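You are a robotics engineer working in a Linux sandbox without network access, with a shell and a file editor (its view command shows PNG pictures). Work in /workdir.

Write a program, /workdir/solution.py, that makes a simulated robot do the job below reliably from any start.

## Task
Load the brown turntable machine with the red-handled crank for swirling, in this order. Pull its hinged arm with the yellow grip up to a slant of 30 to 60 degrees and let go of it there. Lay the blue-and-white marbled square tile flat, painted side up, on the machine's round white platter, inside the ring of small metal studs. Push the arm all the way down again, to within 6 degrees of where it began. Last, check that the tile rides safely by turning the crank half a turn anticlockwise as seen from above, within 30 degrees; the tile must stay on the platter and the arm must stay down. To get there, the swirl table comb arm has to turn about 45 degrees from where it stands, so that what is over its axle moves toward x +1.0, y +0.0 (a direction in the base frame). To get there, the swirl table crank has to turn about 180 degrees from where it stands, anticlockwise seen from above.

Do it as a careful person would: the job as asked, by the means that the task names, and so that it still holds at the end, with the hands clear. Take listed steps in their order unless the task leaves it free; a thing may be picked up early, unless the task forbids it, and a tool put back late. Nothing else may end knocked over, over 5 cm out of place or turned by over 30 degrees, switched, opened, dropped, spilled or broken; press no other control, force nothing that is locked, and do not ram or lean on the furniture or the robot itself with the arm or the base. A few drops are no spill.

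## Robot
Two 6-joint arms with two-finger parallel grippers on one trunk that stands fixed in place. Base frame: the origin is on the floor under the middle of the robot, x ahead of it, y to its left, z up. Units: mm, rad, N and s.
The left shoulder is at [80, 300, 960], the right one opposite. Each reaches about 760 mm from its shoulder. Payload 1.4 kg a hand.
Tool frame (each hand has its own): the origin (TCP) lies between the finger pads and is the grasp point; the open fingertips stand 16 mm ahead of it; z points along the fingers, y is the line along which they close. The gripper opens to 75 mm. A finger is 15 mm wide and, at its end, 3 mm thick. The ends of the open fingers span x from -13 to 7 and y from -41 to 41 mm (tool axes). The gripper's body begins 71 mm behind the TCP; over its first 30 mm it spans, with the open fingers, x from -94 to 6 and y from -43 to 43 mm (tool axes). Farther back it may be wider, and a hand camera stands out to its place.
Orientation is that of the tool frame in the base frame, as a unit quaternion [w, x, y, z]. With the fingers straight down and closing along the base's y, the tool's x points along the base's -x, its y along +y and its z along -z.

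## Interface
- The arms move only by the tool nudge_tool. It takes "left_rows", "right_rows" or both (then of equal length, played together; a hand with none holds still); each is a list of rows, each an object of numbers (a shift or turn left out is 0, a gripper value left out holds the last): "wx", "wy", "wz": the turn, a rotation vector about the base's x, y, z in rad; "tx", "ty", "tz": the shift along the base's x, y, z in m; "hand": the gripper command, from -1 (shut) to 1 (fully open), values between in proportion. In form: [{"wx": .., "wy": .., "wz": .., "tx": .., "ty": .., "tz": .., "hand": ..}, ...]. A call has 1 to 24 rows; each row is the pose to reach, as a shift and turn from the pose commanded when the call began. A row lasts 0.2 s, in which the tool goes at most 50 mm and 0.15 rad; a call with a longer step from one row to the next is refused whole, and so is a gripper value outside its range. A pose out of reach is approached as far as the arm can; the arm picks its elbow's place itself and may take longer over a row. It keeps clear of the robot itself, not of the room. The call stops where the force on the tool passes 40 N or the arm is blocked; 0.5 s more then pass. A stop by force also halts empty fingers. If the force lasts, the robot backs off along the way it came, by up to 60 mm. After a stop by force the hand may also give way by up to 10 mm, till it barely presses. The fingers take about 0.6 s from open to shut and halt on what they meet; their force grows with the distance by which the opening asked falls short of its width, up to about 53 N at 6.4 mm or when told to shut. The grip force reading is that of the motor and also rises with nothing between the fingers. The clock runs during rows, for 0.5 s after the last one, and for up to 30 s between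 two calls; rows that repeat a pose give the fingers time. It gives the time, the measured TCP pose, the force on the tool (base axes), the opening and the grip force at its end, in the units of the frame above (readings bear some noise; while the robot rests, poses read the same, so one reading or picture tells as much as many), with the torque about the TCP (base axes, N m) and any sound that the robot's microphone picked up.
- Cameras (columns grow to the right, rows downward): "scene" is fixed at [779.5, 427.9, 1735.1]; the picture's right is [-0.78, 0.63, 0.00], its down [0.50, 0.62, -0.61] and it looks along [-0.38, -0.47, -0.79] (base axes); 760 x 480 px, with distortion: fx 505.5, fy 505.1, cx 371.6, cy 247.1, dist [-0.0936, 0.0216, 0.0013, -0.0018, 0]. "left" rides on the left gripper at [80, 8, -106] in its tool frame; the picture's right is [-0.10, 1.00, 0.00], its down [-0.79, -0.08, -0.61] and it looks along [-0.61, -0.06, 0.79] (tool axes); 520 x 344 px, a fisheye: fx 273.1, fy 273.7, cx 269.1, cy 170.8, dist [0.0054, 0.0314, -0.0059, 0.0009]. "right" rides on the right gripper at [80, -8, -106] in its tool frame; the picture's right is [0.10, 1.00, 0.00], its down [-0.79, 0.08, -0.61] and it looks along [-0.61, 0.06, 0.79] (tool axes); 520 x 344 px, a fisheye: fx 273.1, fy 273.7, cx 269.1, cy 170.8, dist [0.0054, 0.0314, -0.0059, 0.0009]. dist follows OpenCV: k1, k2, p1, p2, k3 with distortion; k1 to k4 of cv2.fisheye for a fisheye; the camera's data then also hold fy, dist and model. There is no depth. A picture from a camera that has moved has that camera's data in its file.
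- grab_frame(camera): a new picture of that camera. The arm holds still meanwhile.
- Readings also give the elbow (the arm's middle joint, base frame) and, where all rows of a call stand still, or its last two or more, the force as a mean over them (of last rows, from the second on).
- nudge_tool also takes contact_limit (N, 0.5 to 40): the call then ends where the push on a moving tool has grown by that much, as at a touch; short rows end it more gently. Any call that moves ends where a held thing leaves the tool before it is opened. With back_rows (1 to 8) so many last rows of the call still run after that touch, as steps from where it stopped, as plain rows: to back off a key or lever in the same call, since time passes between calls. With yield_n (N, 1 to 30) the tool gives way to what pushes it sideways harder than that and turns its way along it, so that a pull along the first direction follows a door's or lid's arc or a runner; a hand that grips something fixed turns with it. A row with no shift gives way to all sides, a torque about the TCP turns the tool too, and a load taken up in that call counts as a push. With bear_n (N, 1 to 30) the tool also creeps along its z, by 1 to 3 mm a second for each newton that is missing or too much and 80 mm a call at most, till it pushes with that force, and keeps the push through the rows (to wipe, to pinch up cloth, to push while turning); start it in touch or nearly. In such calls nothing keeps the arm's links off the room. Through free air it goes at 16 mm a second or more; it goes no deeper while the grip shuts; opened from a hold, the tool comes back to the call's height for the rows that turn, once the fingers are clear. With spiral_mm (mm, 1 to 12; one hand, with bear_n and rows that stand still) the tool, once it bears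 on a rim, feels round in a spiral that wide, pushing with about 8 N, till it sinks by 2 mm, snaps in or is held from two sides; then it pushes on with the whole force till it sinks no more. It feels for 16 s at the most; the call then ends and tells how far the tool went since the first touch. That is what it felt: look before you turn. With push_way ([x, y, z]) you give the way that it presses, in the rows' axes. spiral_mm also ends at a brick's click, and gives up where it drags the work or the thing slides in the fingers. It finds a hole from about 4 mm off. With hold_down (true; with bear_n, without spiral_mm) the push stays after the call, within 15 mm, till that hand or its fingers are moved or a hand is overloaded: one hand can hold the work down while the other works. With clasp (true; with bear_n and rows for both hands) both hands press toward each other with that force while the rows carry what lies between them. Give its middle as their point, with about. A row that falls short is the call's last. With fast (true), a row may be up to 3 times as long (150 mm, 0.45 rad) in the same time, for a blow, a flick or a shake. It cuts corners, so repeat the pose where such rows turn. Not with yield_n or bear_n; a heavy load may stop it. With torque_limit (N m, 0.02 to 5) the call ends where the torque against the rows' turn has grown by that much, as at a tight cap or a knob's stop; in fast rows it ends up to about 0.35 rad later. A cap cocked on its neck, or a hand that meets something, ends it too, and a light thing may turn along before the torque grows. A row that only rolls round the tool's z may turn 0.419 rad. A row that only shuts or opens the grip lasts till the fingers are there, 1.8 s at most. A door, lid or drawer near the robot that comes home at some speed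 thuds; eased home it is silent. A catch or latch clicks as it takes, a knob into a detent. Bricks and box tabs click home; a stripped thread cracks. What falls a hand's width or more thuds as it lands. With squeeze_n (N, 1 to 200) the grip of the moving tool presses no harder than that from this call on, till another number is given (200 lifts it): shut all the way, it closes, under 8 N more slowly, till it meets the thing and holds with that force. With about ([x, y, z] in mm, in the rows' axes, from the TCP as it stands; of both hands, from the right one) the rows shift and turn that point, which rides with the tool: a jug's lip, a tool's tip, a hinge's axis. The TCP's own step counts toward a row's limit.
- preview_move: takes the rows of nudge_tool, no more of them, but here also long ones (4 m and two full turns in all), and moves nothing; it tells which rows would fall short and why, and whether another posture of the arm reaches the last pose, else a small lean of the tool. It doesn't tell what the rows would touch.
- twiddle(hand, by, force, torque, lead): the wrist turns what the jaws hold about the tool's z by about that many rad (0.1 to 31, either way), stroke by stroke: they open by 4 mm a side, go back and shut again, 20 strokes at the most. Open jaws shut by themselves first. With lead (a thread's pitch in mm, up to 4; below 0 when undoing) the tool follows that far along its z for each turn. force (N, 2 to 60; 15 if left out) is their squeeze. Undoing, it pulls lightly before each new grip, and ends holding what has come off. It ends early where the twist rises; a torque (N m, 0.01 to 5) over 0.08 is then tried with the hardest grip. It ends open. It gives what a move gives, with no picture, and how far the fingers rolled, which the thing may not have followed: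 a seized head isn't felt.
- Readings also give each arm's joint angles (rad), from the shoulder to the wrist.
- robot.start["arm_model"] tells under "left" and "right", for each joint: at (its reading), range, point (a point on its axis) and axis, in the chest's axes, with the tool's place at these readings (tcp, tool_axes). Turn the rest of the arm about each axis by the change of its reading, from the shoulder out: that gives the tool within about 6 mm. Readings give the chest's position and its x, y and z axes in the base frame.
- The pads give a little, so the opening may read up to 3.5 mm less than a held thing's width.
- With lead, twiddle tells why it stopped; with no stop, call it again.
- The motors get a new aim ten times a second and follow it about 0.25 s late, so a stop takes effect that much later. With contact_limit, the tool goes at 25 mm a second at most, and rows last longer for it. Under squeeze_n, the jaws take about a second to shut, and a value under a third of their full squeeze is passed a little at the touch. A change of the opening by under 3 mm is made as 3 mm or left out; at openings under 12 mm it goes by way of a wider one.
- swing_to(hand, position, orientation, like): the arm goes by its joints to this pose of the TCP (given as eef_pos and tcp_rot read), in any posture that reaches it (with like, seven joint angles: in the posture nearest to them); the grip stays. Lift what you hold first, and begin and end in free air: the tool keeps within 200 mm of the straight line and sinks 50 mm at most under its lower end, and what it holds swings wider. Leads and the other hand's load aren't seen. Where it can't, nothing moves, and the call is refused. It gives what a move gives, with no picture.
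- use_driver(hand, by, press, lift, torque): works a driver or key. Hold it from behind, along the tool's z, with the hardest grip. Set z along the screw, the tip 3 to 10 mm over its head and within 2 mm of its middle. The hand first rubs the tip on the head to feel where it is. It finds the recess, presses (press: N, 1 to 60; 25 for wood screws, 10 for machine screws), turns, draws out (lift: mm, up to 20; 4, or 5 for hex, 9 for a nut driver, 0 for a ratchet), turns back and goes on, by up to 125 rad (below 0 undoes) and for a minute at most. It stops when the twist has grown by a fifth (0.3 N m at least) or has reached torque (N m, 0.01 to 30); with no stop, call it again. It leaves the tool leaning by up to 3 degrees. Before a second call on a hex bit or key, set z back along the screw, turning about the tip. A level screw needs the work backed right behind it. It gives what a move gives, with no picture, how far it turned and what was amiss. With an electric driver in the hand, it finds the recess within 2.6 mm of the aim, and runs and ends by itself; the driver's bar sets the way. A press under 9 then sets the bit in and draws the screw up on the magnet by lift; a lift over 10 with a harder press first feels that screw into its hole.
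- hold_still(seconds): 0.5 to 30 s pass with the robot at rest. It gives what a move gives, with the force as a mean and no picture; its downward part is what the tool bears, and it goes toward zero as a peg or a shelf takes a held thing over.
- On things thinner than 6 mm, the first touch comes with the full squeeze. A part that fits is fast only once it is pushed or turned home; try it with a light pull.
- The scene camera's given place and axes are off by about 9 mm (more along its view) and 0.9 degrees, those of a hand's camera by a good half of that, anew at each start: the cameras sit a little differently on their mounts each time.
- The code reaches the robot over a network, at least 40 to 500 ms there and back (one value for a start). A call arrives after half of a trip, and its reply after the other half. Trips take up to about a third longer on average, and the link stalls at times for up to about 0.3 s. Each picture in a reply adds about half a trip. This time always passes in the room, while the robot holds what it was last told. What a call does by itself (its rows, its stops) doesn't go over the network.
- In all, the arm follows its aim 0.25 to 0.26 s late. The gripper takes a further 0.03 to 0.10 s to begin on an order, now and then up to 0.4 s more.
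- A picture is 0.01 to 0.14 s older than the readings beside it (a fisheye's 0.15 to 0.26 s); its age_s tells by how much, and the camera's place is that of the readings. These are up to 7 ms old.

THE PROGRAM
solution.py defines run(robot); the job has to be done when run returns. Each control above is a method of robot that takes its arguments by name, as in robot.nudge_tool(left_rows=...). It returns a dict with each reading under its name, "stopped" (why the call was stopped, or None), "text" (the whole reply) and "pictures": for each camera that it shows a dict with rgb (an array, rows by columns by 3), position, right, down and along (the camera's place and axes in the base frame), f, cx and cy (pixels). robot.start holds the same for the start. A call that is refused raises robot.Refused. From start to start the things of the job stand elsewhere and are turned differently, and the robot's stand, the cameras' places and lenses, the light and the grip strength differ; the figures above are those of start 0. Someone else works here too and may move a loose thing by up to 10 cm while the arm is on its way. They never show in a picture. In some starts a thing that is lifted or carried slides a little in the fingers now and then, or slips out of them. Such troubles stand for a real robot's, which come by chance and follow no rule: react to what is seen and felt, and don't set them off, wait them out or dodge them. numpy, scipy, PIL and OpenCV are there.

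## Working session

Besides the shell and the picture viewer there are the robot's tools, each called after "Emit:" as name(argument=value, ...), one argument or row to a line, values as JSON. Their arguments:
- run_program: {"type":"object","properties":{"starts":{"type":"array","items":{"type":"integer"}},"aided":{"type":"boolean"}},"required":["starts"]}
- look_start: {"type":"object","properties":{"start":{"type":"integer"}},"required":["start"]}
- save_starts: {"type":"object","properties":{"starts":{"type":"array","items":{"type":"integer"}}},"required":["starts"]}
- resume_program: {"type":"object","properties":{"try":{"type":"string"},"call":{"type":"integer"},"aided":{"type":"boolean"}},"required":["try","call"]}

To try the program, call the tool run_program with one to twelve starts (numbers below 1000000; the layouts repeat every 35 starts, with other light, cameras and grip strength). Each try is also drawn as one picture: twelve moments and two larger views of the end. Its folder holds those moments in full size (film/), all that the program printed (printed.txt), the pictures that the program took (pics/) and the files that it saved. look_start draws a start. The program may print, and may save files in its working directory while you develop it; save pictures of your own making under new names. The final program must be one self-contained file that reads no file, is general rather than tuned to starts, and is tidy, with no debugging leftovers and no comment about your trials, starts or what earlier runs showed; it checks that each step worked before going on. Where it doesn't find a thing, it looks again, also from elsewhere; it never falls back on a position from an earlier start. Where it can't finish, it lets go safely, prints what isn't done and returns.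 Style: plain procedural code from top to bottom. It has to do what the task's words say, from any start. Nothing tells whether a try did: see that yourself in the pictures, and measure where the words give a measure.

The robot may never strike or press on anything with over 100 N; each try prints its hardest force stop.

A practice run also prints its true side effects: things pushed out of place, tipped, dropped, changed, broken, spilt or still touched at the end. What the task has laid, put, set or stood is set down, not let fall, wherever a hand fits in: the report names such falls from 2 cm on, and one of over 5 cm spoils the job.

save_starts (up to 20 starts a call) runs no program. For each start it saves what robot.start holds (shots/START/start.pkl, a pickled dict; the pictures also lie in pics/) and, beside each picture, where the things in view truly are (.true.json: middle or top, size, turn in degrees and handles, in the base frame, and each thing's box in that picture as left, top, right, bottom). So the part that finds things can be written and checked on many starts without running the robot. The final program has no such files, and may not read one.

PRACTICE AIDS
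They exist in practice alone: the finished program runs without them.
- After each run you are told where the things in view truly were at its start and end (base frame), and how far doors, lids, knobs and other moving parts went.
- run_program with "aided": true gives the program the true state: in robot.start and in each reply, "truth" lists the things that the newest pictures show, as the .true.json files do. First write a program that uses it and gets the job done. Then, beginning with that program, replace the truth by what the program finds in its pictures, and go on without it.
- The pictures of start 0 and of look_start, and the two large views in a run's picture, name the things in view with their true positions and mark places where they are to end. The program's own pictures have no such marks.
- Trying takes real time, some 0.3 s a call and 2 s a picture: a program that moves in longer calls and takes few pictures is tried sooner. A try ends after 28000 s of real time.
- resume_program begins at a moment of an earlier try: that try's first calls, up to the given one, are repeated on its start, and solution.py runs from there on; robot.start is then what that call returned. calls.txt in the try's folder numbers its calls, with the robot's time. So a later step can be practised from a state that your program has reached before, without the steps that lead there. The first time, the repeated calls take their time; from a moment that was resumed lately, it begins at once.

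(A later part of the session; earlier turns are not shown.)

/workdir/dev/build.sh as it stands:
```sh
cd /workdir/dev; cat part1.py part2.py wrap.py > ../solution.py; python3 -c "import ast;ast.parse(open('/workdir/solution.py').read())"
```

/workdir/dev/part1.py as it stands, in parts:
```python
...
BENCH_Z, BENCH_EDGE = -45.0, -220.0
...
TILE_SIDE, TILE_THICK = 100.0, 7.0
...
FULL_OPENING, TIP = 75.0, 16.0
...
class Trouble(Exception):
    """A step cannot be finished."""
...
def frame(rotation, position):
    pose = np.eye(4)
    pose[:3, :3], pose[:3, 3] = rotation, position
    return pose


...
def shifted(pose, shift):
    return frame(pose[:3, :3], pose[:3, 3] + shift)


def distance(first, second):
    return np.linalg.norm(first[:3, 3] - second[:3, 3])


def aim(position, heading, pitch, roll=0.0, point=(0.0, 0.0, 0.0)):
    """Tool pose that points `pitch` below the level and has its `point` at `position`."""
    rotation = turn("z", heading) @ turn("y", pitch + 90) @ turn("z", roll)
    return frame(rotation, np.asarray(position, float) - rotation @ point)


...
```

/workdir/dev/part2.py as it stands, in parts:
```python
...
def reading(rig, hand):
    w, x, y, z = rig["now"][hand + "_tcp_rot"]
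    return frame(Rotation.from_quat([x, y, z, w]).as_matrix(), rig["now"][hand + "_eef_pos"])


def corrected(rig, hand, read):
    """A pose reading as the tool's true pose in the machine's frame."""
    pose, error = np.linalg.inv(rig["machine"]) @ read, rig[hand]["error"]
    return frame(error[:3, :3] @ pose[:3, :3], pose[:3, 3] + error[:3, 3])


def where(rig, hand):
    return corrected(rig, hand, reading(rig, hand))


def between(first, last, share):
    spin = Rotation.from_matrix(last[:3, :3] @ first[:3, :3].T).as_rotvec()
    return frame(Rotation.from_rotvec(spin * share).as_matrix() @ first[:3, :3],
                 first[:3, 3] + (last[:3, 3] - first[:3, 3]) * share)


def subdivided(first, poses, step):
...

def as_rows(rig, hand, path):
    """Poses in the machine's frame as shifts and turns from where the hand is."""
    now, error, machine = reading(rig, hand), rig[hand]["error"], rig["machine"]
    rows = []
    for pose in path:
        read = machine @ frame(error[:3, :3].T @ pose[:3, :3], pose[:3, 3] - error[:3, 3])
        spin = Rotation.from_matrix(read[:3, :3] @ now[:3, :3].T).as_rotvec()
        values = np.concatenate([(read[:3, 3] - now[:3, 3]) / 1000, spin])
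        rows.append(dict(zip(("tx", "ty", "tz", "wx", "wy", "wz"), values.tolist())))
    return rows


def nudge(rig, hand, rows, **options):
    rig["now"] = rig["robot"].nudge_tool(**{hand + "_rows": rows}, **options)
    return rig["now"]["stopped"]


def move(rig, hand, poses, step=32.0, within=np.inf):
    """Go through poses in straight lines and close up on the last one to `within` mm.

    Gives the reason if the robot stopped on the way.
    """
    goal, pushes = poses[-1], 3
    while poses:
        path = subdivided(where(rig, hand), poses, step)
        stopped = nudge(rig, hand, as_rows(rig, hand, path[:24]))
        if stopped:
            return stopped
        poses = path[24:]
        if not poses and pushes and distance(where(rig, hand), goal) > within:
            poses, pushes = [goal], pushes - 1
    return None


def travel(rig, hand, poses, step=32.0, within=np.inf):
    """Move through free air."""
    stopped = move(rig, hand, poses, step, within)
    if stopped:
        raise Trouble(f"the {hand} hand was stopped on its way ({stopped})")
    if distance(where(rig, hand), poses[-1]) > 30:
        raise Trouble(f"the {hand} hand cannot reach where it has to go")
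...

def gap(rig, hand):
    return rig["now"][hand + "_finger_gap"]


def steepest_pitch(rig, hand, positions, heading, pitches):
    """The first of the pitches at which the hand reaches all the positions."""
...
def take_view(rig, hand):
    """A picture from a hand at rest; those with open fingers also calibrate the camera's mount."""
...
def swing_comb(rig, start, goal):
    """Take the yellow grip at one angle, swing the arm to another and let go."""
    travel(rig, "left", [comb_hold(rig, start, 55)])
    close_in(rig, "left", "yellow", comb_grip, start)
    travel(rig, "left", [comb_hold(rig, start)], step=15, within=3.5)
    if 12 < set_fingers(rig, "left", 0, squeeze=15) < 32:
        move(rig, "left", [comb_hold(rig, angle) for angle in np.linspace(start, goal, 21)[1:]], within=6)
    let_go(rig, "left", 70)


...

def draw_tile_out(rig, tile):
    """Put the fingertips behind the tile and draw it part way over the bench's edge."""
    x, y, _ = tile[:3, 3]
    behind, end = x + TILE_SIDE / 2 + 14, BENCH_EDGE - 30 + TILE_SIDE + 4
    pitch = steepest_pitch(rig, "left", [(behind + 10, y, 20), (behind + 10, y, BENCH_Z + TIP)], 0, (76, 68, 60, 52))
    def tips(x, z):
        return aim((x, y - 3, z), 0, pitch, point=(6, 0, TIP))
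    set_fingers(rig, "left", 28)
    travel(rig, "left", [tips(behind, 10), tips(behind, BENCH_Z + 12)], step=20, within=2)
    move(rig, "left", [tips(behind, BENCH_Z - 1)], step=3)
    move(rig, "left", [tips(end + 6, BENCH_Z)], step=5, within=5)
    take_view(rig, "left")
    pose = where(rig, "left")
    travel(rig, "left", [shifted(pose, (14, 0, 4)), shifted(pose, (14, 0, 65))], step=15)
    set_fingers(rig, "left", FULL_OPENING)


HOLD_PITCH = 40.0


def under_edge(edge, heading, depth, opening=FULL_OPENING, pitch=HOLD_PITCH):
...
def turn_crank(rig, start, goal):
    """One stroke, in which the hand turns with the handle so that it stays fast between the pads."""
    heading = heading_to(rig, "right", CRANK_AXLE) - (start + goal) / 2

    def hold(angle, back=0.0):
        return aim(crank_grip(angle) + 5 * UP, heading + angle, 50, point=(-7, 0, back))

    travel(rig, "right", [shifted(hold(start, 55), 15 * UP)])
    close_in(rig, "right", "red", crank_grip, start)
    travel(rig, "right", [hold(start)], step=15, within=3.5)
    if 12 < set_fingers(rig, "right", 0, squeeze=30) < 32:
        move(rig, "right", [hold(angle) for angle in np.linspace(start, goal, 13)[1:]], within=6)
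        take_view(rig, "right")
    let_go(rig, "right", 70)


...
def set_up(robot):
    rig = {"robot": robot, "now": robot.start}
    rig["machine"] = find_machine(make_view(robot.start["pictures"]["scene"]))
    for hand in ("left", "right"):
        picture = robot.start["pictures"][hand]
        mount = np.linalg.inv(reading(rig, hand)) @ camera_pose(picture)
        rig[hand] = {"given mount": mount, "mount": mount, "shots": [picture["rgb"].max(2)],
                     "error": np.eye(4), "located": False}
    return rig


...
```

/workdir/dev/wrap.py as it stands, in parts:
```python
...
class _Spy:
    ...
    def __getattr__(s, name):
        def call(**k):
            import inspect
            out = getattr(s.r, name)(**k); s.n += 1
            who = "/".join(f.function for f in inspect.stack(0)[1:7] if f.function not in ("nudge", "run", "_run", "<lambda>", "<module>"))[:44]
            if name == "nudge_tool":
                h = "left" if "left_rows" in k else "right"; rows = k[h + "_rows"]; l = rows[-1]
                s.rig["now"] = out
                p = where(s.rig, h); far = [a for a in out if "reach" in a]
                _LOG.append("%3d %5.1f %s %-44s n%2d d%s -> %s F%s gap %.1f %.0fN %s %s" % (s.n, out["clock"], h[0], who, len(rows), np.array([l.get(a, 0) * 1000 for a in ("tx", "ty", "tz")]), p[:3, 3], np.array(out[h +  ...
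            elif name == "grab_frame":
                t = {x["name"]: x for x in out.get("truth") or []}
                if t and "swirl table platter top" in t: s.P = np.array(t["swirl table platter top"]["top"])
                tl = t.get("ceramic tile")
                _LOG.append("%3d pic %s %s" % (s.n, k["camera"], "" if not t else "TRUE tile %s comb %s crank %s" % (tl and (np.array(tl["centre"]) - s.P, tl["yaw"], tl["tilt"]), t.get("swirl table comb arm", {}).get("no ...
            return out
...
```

View /workdir/runs/006_start2/film.png

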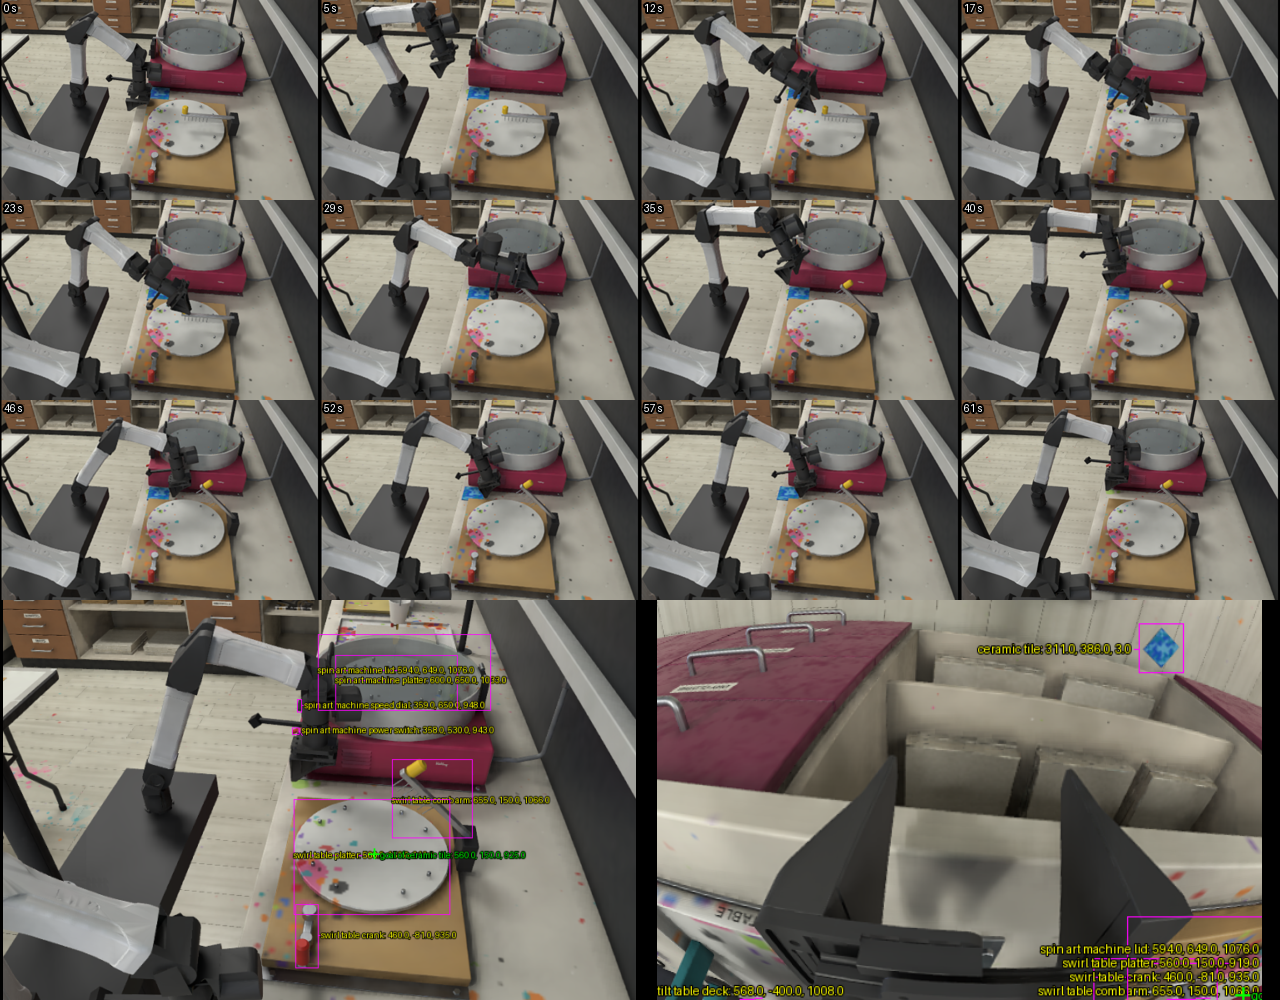

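```bash
cd /workdir && grep -rhi "reach" runs/003_start0/printed.txt runs/004_start*/printed.txt runs/004_start*/*.txt | cut -c1-420 | sort | uniq | head -12; ls runs/004_start6 runs/003_start0
```

```text
dict_keys(['stopped', 'text', 'clock', 'left_eef_pos', 'left_tcp_rot', 'left_force', 'left_torque', 'left_finger_gap', 'left_grasp_force', 'left_joint angles', 'left_elbow', 'left hand out of reach, approached as far as the arm can', 'right_eef_pos', 'right_tcp_rot', 'right_force', 'right_torque', 'right_finger_gap', 'right_grasp_force', 'right_joint angles', 'right_elbow', "left joints allow a turn about the tool's 
left hand out of reach, approached as far as the arm can: row 5 (row 5: joint 4 at its end (1 is at the shoulder); short by 18.0 mm and 0.0 rad)
preview [ 615.    0. 1125.] every row is in reach
preview [ 615.  150. 1125.] every row is in reach
preview [ 665.    0. 1125.] every row is in reach
preview [ 665.    0. 1125.] left hand would fall short: row 4, 5 (row 4: the arm is stretched; short by 14.0 mm and 0.0 rad; no clear posture reaches the last pose from here; it does with the tool turned by [0.0, -0.524, 0.0] rad about the base axes)
preview [285. 220. 885.] every row is in reach
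preview [285. 370. 885.] every row is in reach
preview [335. 220. 885.] every row is in reach
runs/003_start0:
a0.pkl
a1.pkl
a2.pkl
a3.pkl
a4.pkl
b0.pkl
b1.pkl
b2.pkl
calls.txt
film
film.png
pics
printed.txt
solution.py

runs/004_start6:
calls.txt
film
film.png
l0.pkl
l1.pkl
l1c.pkl
l1h.pkl
l2.pkl
l2a.pkl
l3.pkl
l4.pkl
l4a.pkl
l5.pkl
l5a.pkl
pics
printed.txt
r1.pkl
r2.pkl
r3.pkl
s4.pkl
s5.pkl
solution.py
```

```bash
cd /workdir && cat runs/003_start0/printed.txt | cut -c1-300 | head -60; sed -n 1,60p runs/003_start0/solution.py
```

```text
go [ 305  280 1050] err [ -2.7   0.8 -17.5] [-0.3 -0.3 -0.5] left 1.7 [302.3, 280.8, 1032.5] F [-2.2, 0.3, -1.7] gap 75.1 0.1 q [0.066, 0.072, 0.0, 1.543, 1.524, 1.566, 0.059] stop None
clock: 1.7
left_eef_pos: [302.3, 280.8, 1032.5]
left_tcp_rot: [0.003, 0.004, 1.0, -0.003]
left_force: [-2.2, 0.3, -1.7]
left_torque: [-0.05, 0.0, -0.06]
left_finger_gap: 75.1
left_grasp_force: 0.1
left_joint angles: [0.066, 0.072, 0.0, 1.543, 1.524, 1.566, 0.059]
left_elbow: [98.9, 297.0, 1222.9]
left hand out of reach, approached as far as the arm can: row 5 (row 5: joint 4 at its end (1 is at the shoulder); short by 18.0 mm and 0.0 rad)
right_eef_pos: [306.5, -300.5, 884.5]
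right_tcp_rot: [0.002, -0.003, 1.0, -0.003]
right_force: [0.2, 1.4, -0.2]
right_torque: [-0.02, 0.02, 0.01]
right_finger_gap: 75.1
right_grasp_force: 0.0
right_joint angles: [0.003, 0.138, 0.0, 2.065, 0.934, 1.578, -0.003]
right_elbow: [116.0, -299.8, 1220.9]
left joints allow a turn about the tool's z of: [2.094, -1.92]
chest position: [0.0, -0.0, 959.9]
chest axes: [[1.0, 0.0, 0.0], [0.0, 1.0, 0.0], [0.0, 0.0, 1.0]]
dict_keys(['stopped', 'text', 'clock', 'left_eef_pos', 'left_tcp_rot', 'left_force', 'left_torque', 'left_finger_gap', 'left_grasp_force', 'left_joint angles', 'left_elbow', 'left hand out of reach, approached as far as the arm can', 'right_eef_pos', 'right_tcp_rot', 'right_force', 'right_torque', '
go [ 400  250 1000] err [-3.3  3.6 -0.4] [-0.3  0.6  0.5] left 3.5 [396.7, 253.6, 999.6] F [-8.2, 1.5, -4.1] gap 75.1 0.0 q [0.119, 0.461, 0.0, 1.178, 1.511, 1.566, 0.124] stop None
go [450 260 940] err [ 1.8 -4.3  0.5] [0.2 0.  0.2] left 5.2 [451.8, 255.7, 940.5] F [-10.6, 0.7, -2.9] gap 75.1 0.0 q [0.103, 0.682, 0.0, 1.065, 1.395, 1.574, 0.105] stop None
go [ 400  250 1020] err [ 18.7   3.4 -23.8] [ 0.1 -0.7 -0.3] left 6.8 [418.7, 253.4, 996.2] F [3.0, 0.1, 1.0] gap 75.1 0.1 q [0.117, 0.538, 0.0, 1.072, 1.518, 1.574, 0.112] stop None
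go [ 480  170 1080] err [-62.5  81.7 -82.9] [ 1.9  9.4 19.4] left 7.6 [417.5, 251.7, 997.1] F [-2.1, 0.9, -1.4] gap 75.1 0.2 q [0.122, 0.539, 0.0, 1.068, 1.527, 1.574, 0.112] stop None
go [ 540   70 1050] err [-78.3 114.  -29.7] [ 1.9 14.3  8.3] left 9.3 [461.7, 184.0, 1020.3] F [-10.6, 4.8, -5.6] gap 75.1 0.1 q [0.271, 0.67, 0.0, 0.744, 1.543, 1.587, 0.155] stop None
go [ 330  290 1050] err [ 46.3 -38.5 -15.1] [ 0.  -4.7 -1.6] left 11.1 [376.3, 251.5, 1034.9] F [4.0, -0.6, 3.0] gap 75.1 0.1 q [0.141, 0.312, 0.0, 1.232, 1.518, 1.581, 0.113] stop None
go [ 305 -300 1060] err [  0.5  -2.1 -27.1] [-0.2 -0.2  0.2] right 13.0 [305.5, -302.1, 1032.9] F [-1.8, 0.9, -1.7] gap 75.1 0.1 q [-0.005, 0.08, 0.0, 1.531, 1.525, 1.574, -0.009] stop None
go [ 430 -200 1050] err [-117.4  -97.   -16.7] [-0.3 -0.4 -9.2] right 14.2 [312.6, -297.0, 1033.3] F [-4.3, -1.5, -3.1] gap 75.1 0.0 q [0.014, 0.108, 0.0, 1.497, 1.531, 1.576, 0.002] stop None
go [ 450  -70 1060] err [-110.8 -177.8  -21.6] [ -2.2   7.1 -23. ] right 15.5 [339.2, -247.8, 1038.4] F [-6.0, -1.3, -5.0] gap 75.1 0.0 q [0.176, 0.197, 0.0, 1.367, 1.529, 1.571, 0.052] stop None
dict_keys(['stopped', 'text', 'taken', 'truth', 'pictures'])
taken
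import numpy as np, cv2, json, pickle
from scipy.spatial.transform import Rotation as Rot
np.set_printoptions(precision=1,suppress=True,linewidth=170)
S={}
def tool(az,pitch,roll=0):
    return (Rot.from_euler('z',az,degrees=True)*Rot.from_euler('y',pitch+90,degrees=True)*Rot.from_euler('z',roll,degrees=True)).as_matrix()
def pose(h):
    r=S['r']; w,x,y,z=r[h+'_tcp_rot']; return np.array(r[h+'_eef_pos'],float),Rot.from_quat([x,y,z,w]).as_matrix()
def mkrows(d,w,hand=None,step=35,astep=.12):
    n=int(max(1,np.ceil(np.linalg.norm(d)/step),np.ceil(np.linalg.norm(w)/astep)))
    rows=[]
    for i in range(1,n+1):
        a=i/n; r=dict(zip(['tx','ty','tz','wx','wy','wz'],map(float,np.r_[d*a/1000,w*a])))
        if hand is not None: r['hand']=hand
        rows.append(r)
    return rows
def show(h,tag=''):
    r=S['r']; print(tag,h,r['clock'],r[h+'_eef_pos'],'F',r[h+'_force'],'gap',r[h+'_finger_gap'],r[h+'_grasp_force'],'q',r[h+'_joint angles'],'stop',r['stopped'])
def shift(robot,h,d,w=(0,0,0),hand=None,step=35,astep=.12,**k):
    S['r']=robot.nudge_tool(**{h+'_rows':mkrows(np.array(d,float),np.array(w,float),hand,step,astep)},**k); show(h,'shift %s'%np.round(d)); return S['r']
def go(robot,h,p,R=None,hand=None,**k):
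    p0,R0=pose(h); R=R0 if R is None else R
    d=np.array(p,float)-p0; w=Rot.from_matrix(R@R0.T).as_rotvec()
    m=int(max(1,np.ceil(np.linalg.norm(d)/35/23),np.ceil(np.linalg.norm(w)/.12/23)))
    for i in range(m):
        S['r']=robot.nudge_tool(**{h+'_rows':mkrows(d/m,w/m,hand)},**k)
    p1,R1=pose(h)
    show(h,'go %s err %s %s'%(np.round(p),p1-p,np.degrees(Rot.from_matrix(R1@R.T).as_rotvec())))
    return S['r']
def snap(robot,cam,name):
    r=robot.grab_frame(camera=cam)
    pic=r['pictures'][cam]
    pickle.dump({'pic':pic,'r':{k:v for k,v in S['r'].items() if k not in('pictures','arm_model')},'truth':r.get('truth')},open(name+'.pkl','wb'))
    return pic
def run(robot):
    S['r']=robot.start
    r=go(robot,'left',[305,280,1050],tool(0,90))
    print(r['text']); print(r.keys(), r['pictures'].keys())
    snap(robot,'left','a0')
    go(robot,'left',[400,250,1000],tool(0,90)); snap(robot,'left','a1')
    go(robot,'left',[450,260,940],tool(0,90)); snap(robot,'left','a2')
    go(robot,'left',[400,250,1020],tool(0,90))
    go(robot,'left',[480,170,1080],tool(-20,80)); snap(robot,'left','a3')
    go(robot,'left',[540,70,1050],tool(-15,65)); snap(robot,'left','a4')
    go(robot,'left',[330,290,1050],tool(0,90))
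    go(robot,'right',[305,-300,1060],tool(0,90));snap(robot,'right','b0')
    go(robot,'right',[430,-200,1050],tool(10,90));snap(robot,'right','b1')
    go(robot,'right',[450,-70,1060],tool(30,80));snap(robot,'right','b2')
    r=robot.grab_frame(camera='scene'); print(r.keys()); print(r['text'])
```

```bash
cd /workdir/dev && python3 - <<'E'
s=open('part2.py').read()
a=s.index('def where(rig'); b=s.index('def between')
s=s[:a]+'''def as_read(rig, hand, pose):
    """The inverse of `corrected`."""
    error = rig[hand]["error"]
    return rig["machine"] @ frame(error[:3, :3].T @ pose[:3, :3], pose[:3, 3] - error[:3, 3])


def where(rig, hand):
    return corrected(rig, hand, reading(rig, hand))


'''+s[b:]
a=s.index('def as_rows'); b=s.index('def gap(')
s=s[:a]+'''def as_rows(rig, hand, path):
    """Poses in the machine's frame as shifts and turns from the hand's last command."""
    command, rows = rig[hand]["command"], []
    for pose in path:
        read = as_read(rig, hand, pose)
        spin = Rotation.from_matrix(read[:3, :3] @ command[:3, :3].T).as_rotvec()
        values = np.concatenate([(read[:3, 3] - command[:3, 3]) / 1000, spin])
        rows.append(dict(zip(("tx", "ty", "tz", "wx", "wy", "wz"), values.tolist())))
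    return rows


def nudge(rig, hand, rows, **options):
    reply = rig["now"] = rig["robot"].nudge_tool(**{hand + "_rows": rows}, **options)
    if reply["stopped"] or "out of reach" in reply["text"]:
        rig[hand]["command"] = reading(rig, hand)
    return reply["stopped"]


def move(rig, hand, poses, step=32.0, within=np.inf, lead=12.0):
    """Go through poses in straight lines; gives the reason if the robot stopped on the way.

    The soft arm trails its command. To come `within` so many mm of the last pose, the command
    is put beyond it, but by `lead` mm at most, so that the arm never winds up like a spring.
    """
    own, goal, beyond, pushes = rig[hand], poses[-1], np.zeros(3), 3
    while poses:
        path = subdivided(corrected(rig, hand, own["command"]), poses, step)
        rows, poses = as_rows(rig, hand, path[:24]), path[24:]
        own["command"] = as_read(rig, hand, path[len(rows) - 1])
        stopped = nudge(rig, hand, rows)
        if stopped:
            return stopped
        if not poses and pushes and distance(where(rig, hand), goal) > within:
            beyond += goal[:3, 3] - where(rig, hand)[:3, 3]
            beyond *= min(1, lead / np.linalg.norm(beyond))
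            poses, pushes = [shifted(goal, beyond)], pushes - 1
    return None


def travel(rig, hand, poses, step=32.0, within=np.inf):
    """Move through free air, where what the hand is off its command is put down to sag."""
    stopped = move(rig, hand, poses, step, within)
    if stopped:
        raise Trouble(f"the {hand} hand was stopped on its way ({stopped})")
    if distance(where(rig, hand), poses[-1]) > 30:
        raise Trouble(f"the {hand} hand cannot reach where it has to go")
    rig[hand]["command"] = between(rig[hand]["command"], reading(rig, hand), 0.3)


def let_go(rig, hand, back):
    """Stop pushing, open the fingers and draw them back along themselves."""
    move(rig, hand, [where(rig, hand)])
    set_fingers(rig, hand, FULL_OPENING)
    pose = where(rig, hand)
    travel(rig, hand, [shifted(pose, -back * pose[:3, 2])], step=20)


def set_fingers(rig, hand, opening, squeeze=200):
    """Open or shut the fingers; gives the opening that they came to."""
    nudge(rig, hand, [{"hand": 2 * opening / FULL_OPENING - 1}] * 2, squeeze_n=squeeze)
    return gap(rig, hand)


'''+s[b:]
s=s.replace("np.linspace(start, goal, 21)[1:]], within=6)","np.linspace(start, goal, 21)[1:]], within=6, lead=25)")
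s=s.replace("np.linspace(start, goal, 13)[1:]], within=6)","np.linspace(start, goal, 13)[1:]], within=6, lead=25)")
a=s.index('def draw_tile_out'); b=s.index('HOLD_PITCH = 40')
s=s[:a]+'''def draw_tile_out(rig, tile):
    """Put the fingertips behind the tile and draw it part way over the bench's edge."""
    x, y, _ = tile[:3, 3]
    behind, end, low = x + TILE_SIDE / 2 + 16, BENCH_EDGE + TILE_SIDE - 33, BENCH_Z + 4
    pitch = steepest_pitch(rig, "left", [(behind + 10, y, 20), (behind + 10, y, BENCH_Z + TIP)], 0, (76, 68, 60, 52))

    def tips(x, z):
        return aim((x, y - 3, z), 0, pitch, point=(6, 0, TIP))

    set_fingers(rig, "left", 28)
    travel(rig, "left", [tips(behind, 10), tips(behind, BENCH_Z + 18)], step=20, within=4)
    move(rig, "left", [tips(behind, low)], step=4, within=2, lead=6)
    move(rig, "left", [tips(end, low)], step=5, within=3)
    take_view(rig, "left")
    pose = where(rig, "left")
    travel(rig, "left", [shifted(pose, (12, 0, 2)), shifted(pose, (12, 0, 65))], step=10)
    set_fingers(rig, "left", FULL_OPENING)


'''+s[b:]
s=s.replace('''"error": np.eye(4), "located": False}''','''"error": np.eye(4), "located": False, "command": reading(rig, hand)}''')
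open('part2.py','w').write(s)
s=open('wrap.py').read()
s=s.replace('''np.array([l.get(a, 0) * 1000 for a in ("tx", "ty", "tz")])''','''s.rig[h]["command"][:3, 3] - out[h + "_eef_pos"]''').replace("n%2d d%s","n%2d lead%s")
s=s.replace('''"/".join(f.function for f in inspect.stack(0)[1:7] if f.function not in ("nudge", "run", "_run", "<lambda>", "<module>"))[:44]''','''"/".join(f.function for f in inspect.stack(0)[1:7] if f.function not in ("nudge", "move", "run", "_run", "<lambda>", "<module>"))[:24]''').replace("%-44s","%-24s")
open('wrap.py','w').write(s)
E
sh build.sh
```

```text
(no output)
```

Emit:
run_program(
  starts=[2,6,12],
  aided=true,
)

```text
start 2: the program ran to its end; ended at 226 s after 152 calls; force stops 0; side effects: none; picture: runs/007_start2/film.png
truly, at the start (base frame, mm): swirl table comb arm middle [616.0, 150.0, 982.0], turned to -0.0 degrees (shut 0.0, open 95.0); ceramic tile middle [429.0, 370.0, 887.0], turned -180.0 degrees; swirl table platter top top [560.0, 150.0, 925.0], turned -90.0 degrees; swirl table crank middle [460.0, -81.0, 935.0], turned to 0.0 degrees (shut 0.0, open 360.0); spin art machine power switch middle [358.0, 530.0, 943.0], turned to -0.0 degrees (shut 0.0, open 50.0); swirl table platter middle [560.0, 150.0, 919.0], turned to 0.0 degrees (shut 0.0, open 360.0); tilt table deck middle [568.0, -400.0, 1008.0], turned to 0.0 degrees (shut 0.0, open 28.0); spin art machine speed dial middle [359.0, 650.0, 948.0], turned to 0.0 degrees (shut 0.0, open 120.0)
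truly, at the end (base frame, mm): swirl table comb arm middle [616.0, 150.0, 982.0], turned to -0.0 degrees (shut 0.0, open 95.0); ceramic tile middle [554.0, 167.0, 928.0], turned -97.0 degrees; swirl table platter top top [560.0, 150.0, 925.0], turned 0.0 degrees; swirl table crank middle [460.0, -63.0, 935.0], turned to 179.4 degrees (shut 0.0, open 360.0); swirl table platter middle [560.0, 150.0, 919.0], turned to 89.7 degrees (shut 0.0, open 360.0); spin art machine power switch middle [358.0, 530.0, 943.0], turned to -0.0 degrees (shut 0.0, open 50.0); spin art machine speed dial middle [359.0, 650.0, 948.0], turned to 0.0 degrees (shut 0.0, open 120.0); spin art machine lid middle [594.0, 649.0, 1076.0], turned to -0.0 degrees (shut 0.0, open 100.0); spin art machine platter middle [600.0, 650.0, 1033.0], turned to 0.0 degrees (shut 0.0, open 360.0); tilt table deck middle [568.0, -400.0, 1008.0], turned to 0.0 degrees (shut 0.0, open 28.0)
truly, parts that move: swirl table comb arm turns from 0 (shut) to 95 (open) degrees: -0 at the start, -0 to 42.6 on the way, -0 at the end; swirl table crank turns from 0 (shut) to 360 (open) degrees: 0 at the start, -4 to 179.5 on the way, 179.4 at the end; spin art machine power switch turns from 0 (shut) to 50 (open) degrees: -0 at the start, -0 to -0 on the way, -0 at the end; swirl table platter turns from 0 (shut) to 360 (open) degrees: 0 at the start, -2 to 89.7 on the way, 89.7 at the end; tilt table deck turns from 0 (shut) to 28 (open) degrees: 0 at the start, 0 to 0 on the way, 0 at the end; spin art machine speed dial turns from 0 (shut) to 120 (open) degrees: 0 at the start, 0 to 0 on the way, 0 at the end; spin art machine lid turns from 0 (shut) to 100 (open) degrees: -0 at the start, -0 to -0 on the way, -0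 at the end; spin art machine platter turns from 0 (shut) to 360 (open) degrees: 0 at the start, 0 to 0 on the way, 0 at the end

start 6: the program ran to its end; ended at 194 s after 159 calls; force stops 0; side effects: none; picture: runs/007_start6/film.png
truly, at the start (base frame, mm): swirl table comb arm middle [666.0, 0.0, 982.0], turned to -0.0 degrees (shut 0.0, open 95.0); ceramic tile middle [482.0, 220.0, 887.0], turned -180.0 degrees; swirl table platter top top [610.0, 0.0, 925.0], turned -90.0 degrees; swirl table crank middle [510.0, -231.0, 935.0], turned to 0.0 degrees (shut 0.0, open 360.0); spin art machine speed dial middle [409.0, 500.0, 948.0], turned to 0.0 degrees (shut 0.0, open 120.0); tilt table deck middle [618.0, -550.0, 1008.0], turned to 0.0 degrees (shut 0.0, open 28.0); spin art machine platter middle [650.0, 500.0, 1033.0], turned to 0.0 degrees (shut 0.0, open 360.0); swirl table platter middle [610.0, 0.0, 919.0], turned to 0.0 degrees (shut 0.0, open 360.0); spin art machine lid middle [644.0, 499.0, 1076.0], turned to -0.0 degrees (shut 0.0, open 100.0)
truly, at the end (base frame, mm): swirl table comb arm middle [666.0, 0.0, 982.0], turned to -0.0 degrees (shut 0.0, open 95.0); ceramic tile middle [621.0, 17.0, 928.0], turned -109.0 degrees; swirl table platter top top [610.0, 0.0, 925.0], turned -2.0 degrees; swirl table crank middle [511.0, -213.0, 935.0], turned to 176.4 degrees (shut 0.0, open 360.0); swirl table platter middle [610.0, 0.0, 919.0], turned to 88.2 degrees (shut 0.0, open 360.0); spin art machine power switch middle [408.0, 380.0, 943.0], turned to -0.0 degrees (shut 0.0, open 50.0); spin art machine speed dial middle [409.0, 500.0, 948.0], turned to 0.0 degrees (shut 0.0, open 120.0); spin art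 machine lid middle [644.0, 499.0, 1076.0], turned to -0.0 degrees (shut 0.0, open 100.0); spin art machine platter middle [650.0, 500.0, 1033.0], turned to 0.0 degrees (shut 0.0, open 360.0); tilt table deck middle [618.0, -550.0, 1008.0], turned to 0.0 degrees (shut 0.0, open 28.0)
truly, parts that move: swirl table comb arm turns from 0 (shut) to 95 (open) degrees: -0 at the start, -0 to 45.3 on the way, -0 at the end; swirl table crank turns from 0 (shut) to 360 (open) degrees: 0 at the start, 0 to 176.4 on the way, 176.4 at the end; spin art machine speed dial turns from 0 (shut) to 120 (open) degrees: 0 at the start, 0 to 0 on the way, 0 at the end; tilt table deck turns from 0 (shut) to 28 (open) degrees: 0 at the start, 0 to 0 on the way, 0 at the end; spin art machine platter turns from 0 (shut) to 360 (open) degrees: 0 at the start, 0 to 0 on the way, 0 at the end; swirl table platter turns from 0 (shut) to 360 (open) degrees: 0 at the start, 0 to 88.2 on the way, 88.2 at the end; spin art machine lid turns from 0 (shut) to 100 (open) degrees: -0 at the start, -0 to -0 on the way, -0 at the end; spin art machine power switch turns from 0 (shut) to 50 (open) degrees: -0 at the start, -0 to -0 on the way, -0 at the end

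start 12: the program ran to its end; ended at 216 s after 153 calls; force stops 0; side effects: none; picture: runs/007_start12/film.png
truly, at the start (base frame, mm): swirl table comb arm middle [616.0, 0.0, 982.0], turned to -0.0 degrees (shut 0.0, open 95.0); ceramic tile middle [430.0, 220.0, 887.0], turned -180.0 degrees; swirl table platter top top [560.0, 0.0, 925.0], turned -90.0 degrees; swirl table crank middle [460.0, -231.0, 935.0], turned to 0.0 degrees (shut 0.0, open 360.0); spin art machine speed dial middle [359.0, 500.0, 948.0], turned to 0.0 degrees (shut 0.0, open 120.0); spin art machine lid middle [594.0, 499.0, 1076.0], turned to -0.0 degrees (shut 0.0, open 100.0); spin art machine platter middle [600.0, 500.0, 1033.0], turned to 0.0 degrees (shut 0.0, open 360.0); tilt table deck middle [568.0, -550.0, 1008.0], turned to 0.0 degrees (shut 0.0, open 28.0); swirl table platter middle [560.0, 0.0, 919.0], turned to 0.0 degrees (shut 0.0, open 360.0)
truly, at the end (base frame, mm): swirl table comb arm middle [616.0, 0.0, 982.0], turned to 0.0 degrees (shut 0.0, open 95.0); ceramic tile middle [562.0, 17.0, 928.0], turned -109.0 degrees; swirl table platter top top [560.0, 0.0, 925.0], turned -2.0 degrees; swirl table crank middle [460.0, -213.0, 935.0], turned to 176.7 degrees (shut 0.0, open 360.0); swirl table platter middle [560.0, 0.0, 919.0], turned to 88.4 degrees (shut 0.0, open 360.0); spin art machine power switch middle [358.0, 380.0, 943.0], turned to -0.0 degrees (shut 0.0, open 50.0); spin art machine speed dial middle [359.0, 500.0, 948.0], turned to 0.0 degrees (shut 0.0, open 120.0); spin art machine lid middle [594.0, 499.0, 1076.0], turned to -0.0 degrees (shut 0.0, open 100.0); spin art machine platter middle [600.0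, 500.0, 1033.0], turned to 0.0 degrees (shut 0.0, open 360.0); tilt table deck middle [568.0, -550.0, 1008.0], turned to 0.0 degrees (shut 0.0, open 28.0)
truly, parts that move: swirl table comb arm turns from 0 (shut) to 95 (open) degrees: -0 at the start, -0 to 42.6 on the way, 0 at the end; swirl table crank turns from 0 (shut) to 360 (open) degrees: 0 at the start, 0 to 176.7 on the way, 176.7 at the end; spin art machine speed dial turns from 0 (shut) to 120 (open) degrees: 0 at the start, 0 to 0 on the way, 0 at the end; spin art machine lid turns from 0 (shut) to 100 (open) degrees: -0 at the start, -0 to -0 on the way, -0 at the end; spin art machine platter turns from 0 (shut) to 360 (open) degrees: 0 at the start, 0 to 0 on the way, 0 at the end; tilt table deck turns from 0 (shut) to 28 (open) degrees: 0 at the start, 0 to 0 on the way, 0 at the end; swirl table platter turns from 0 (shut) to 360 (open) degrees: 0 at the start, 0 to 88.4 on the way, 88.4 at the end; spin art machine power switch turns from 0 (shut) to 50 (open) degrees: -0 at the start, -0 to -0 on the way, -0 at the end
```

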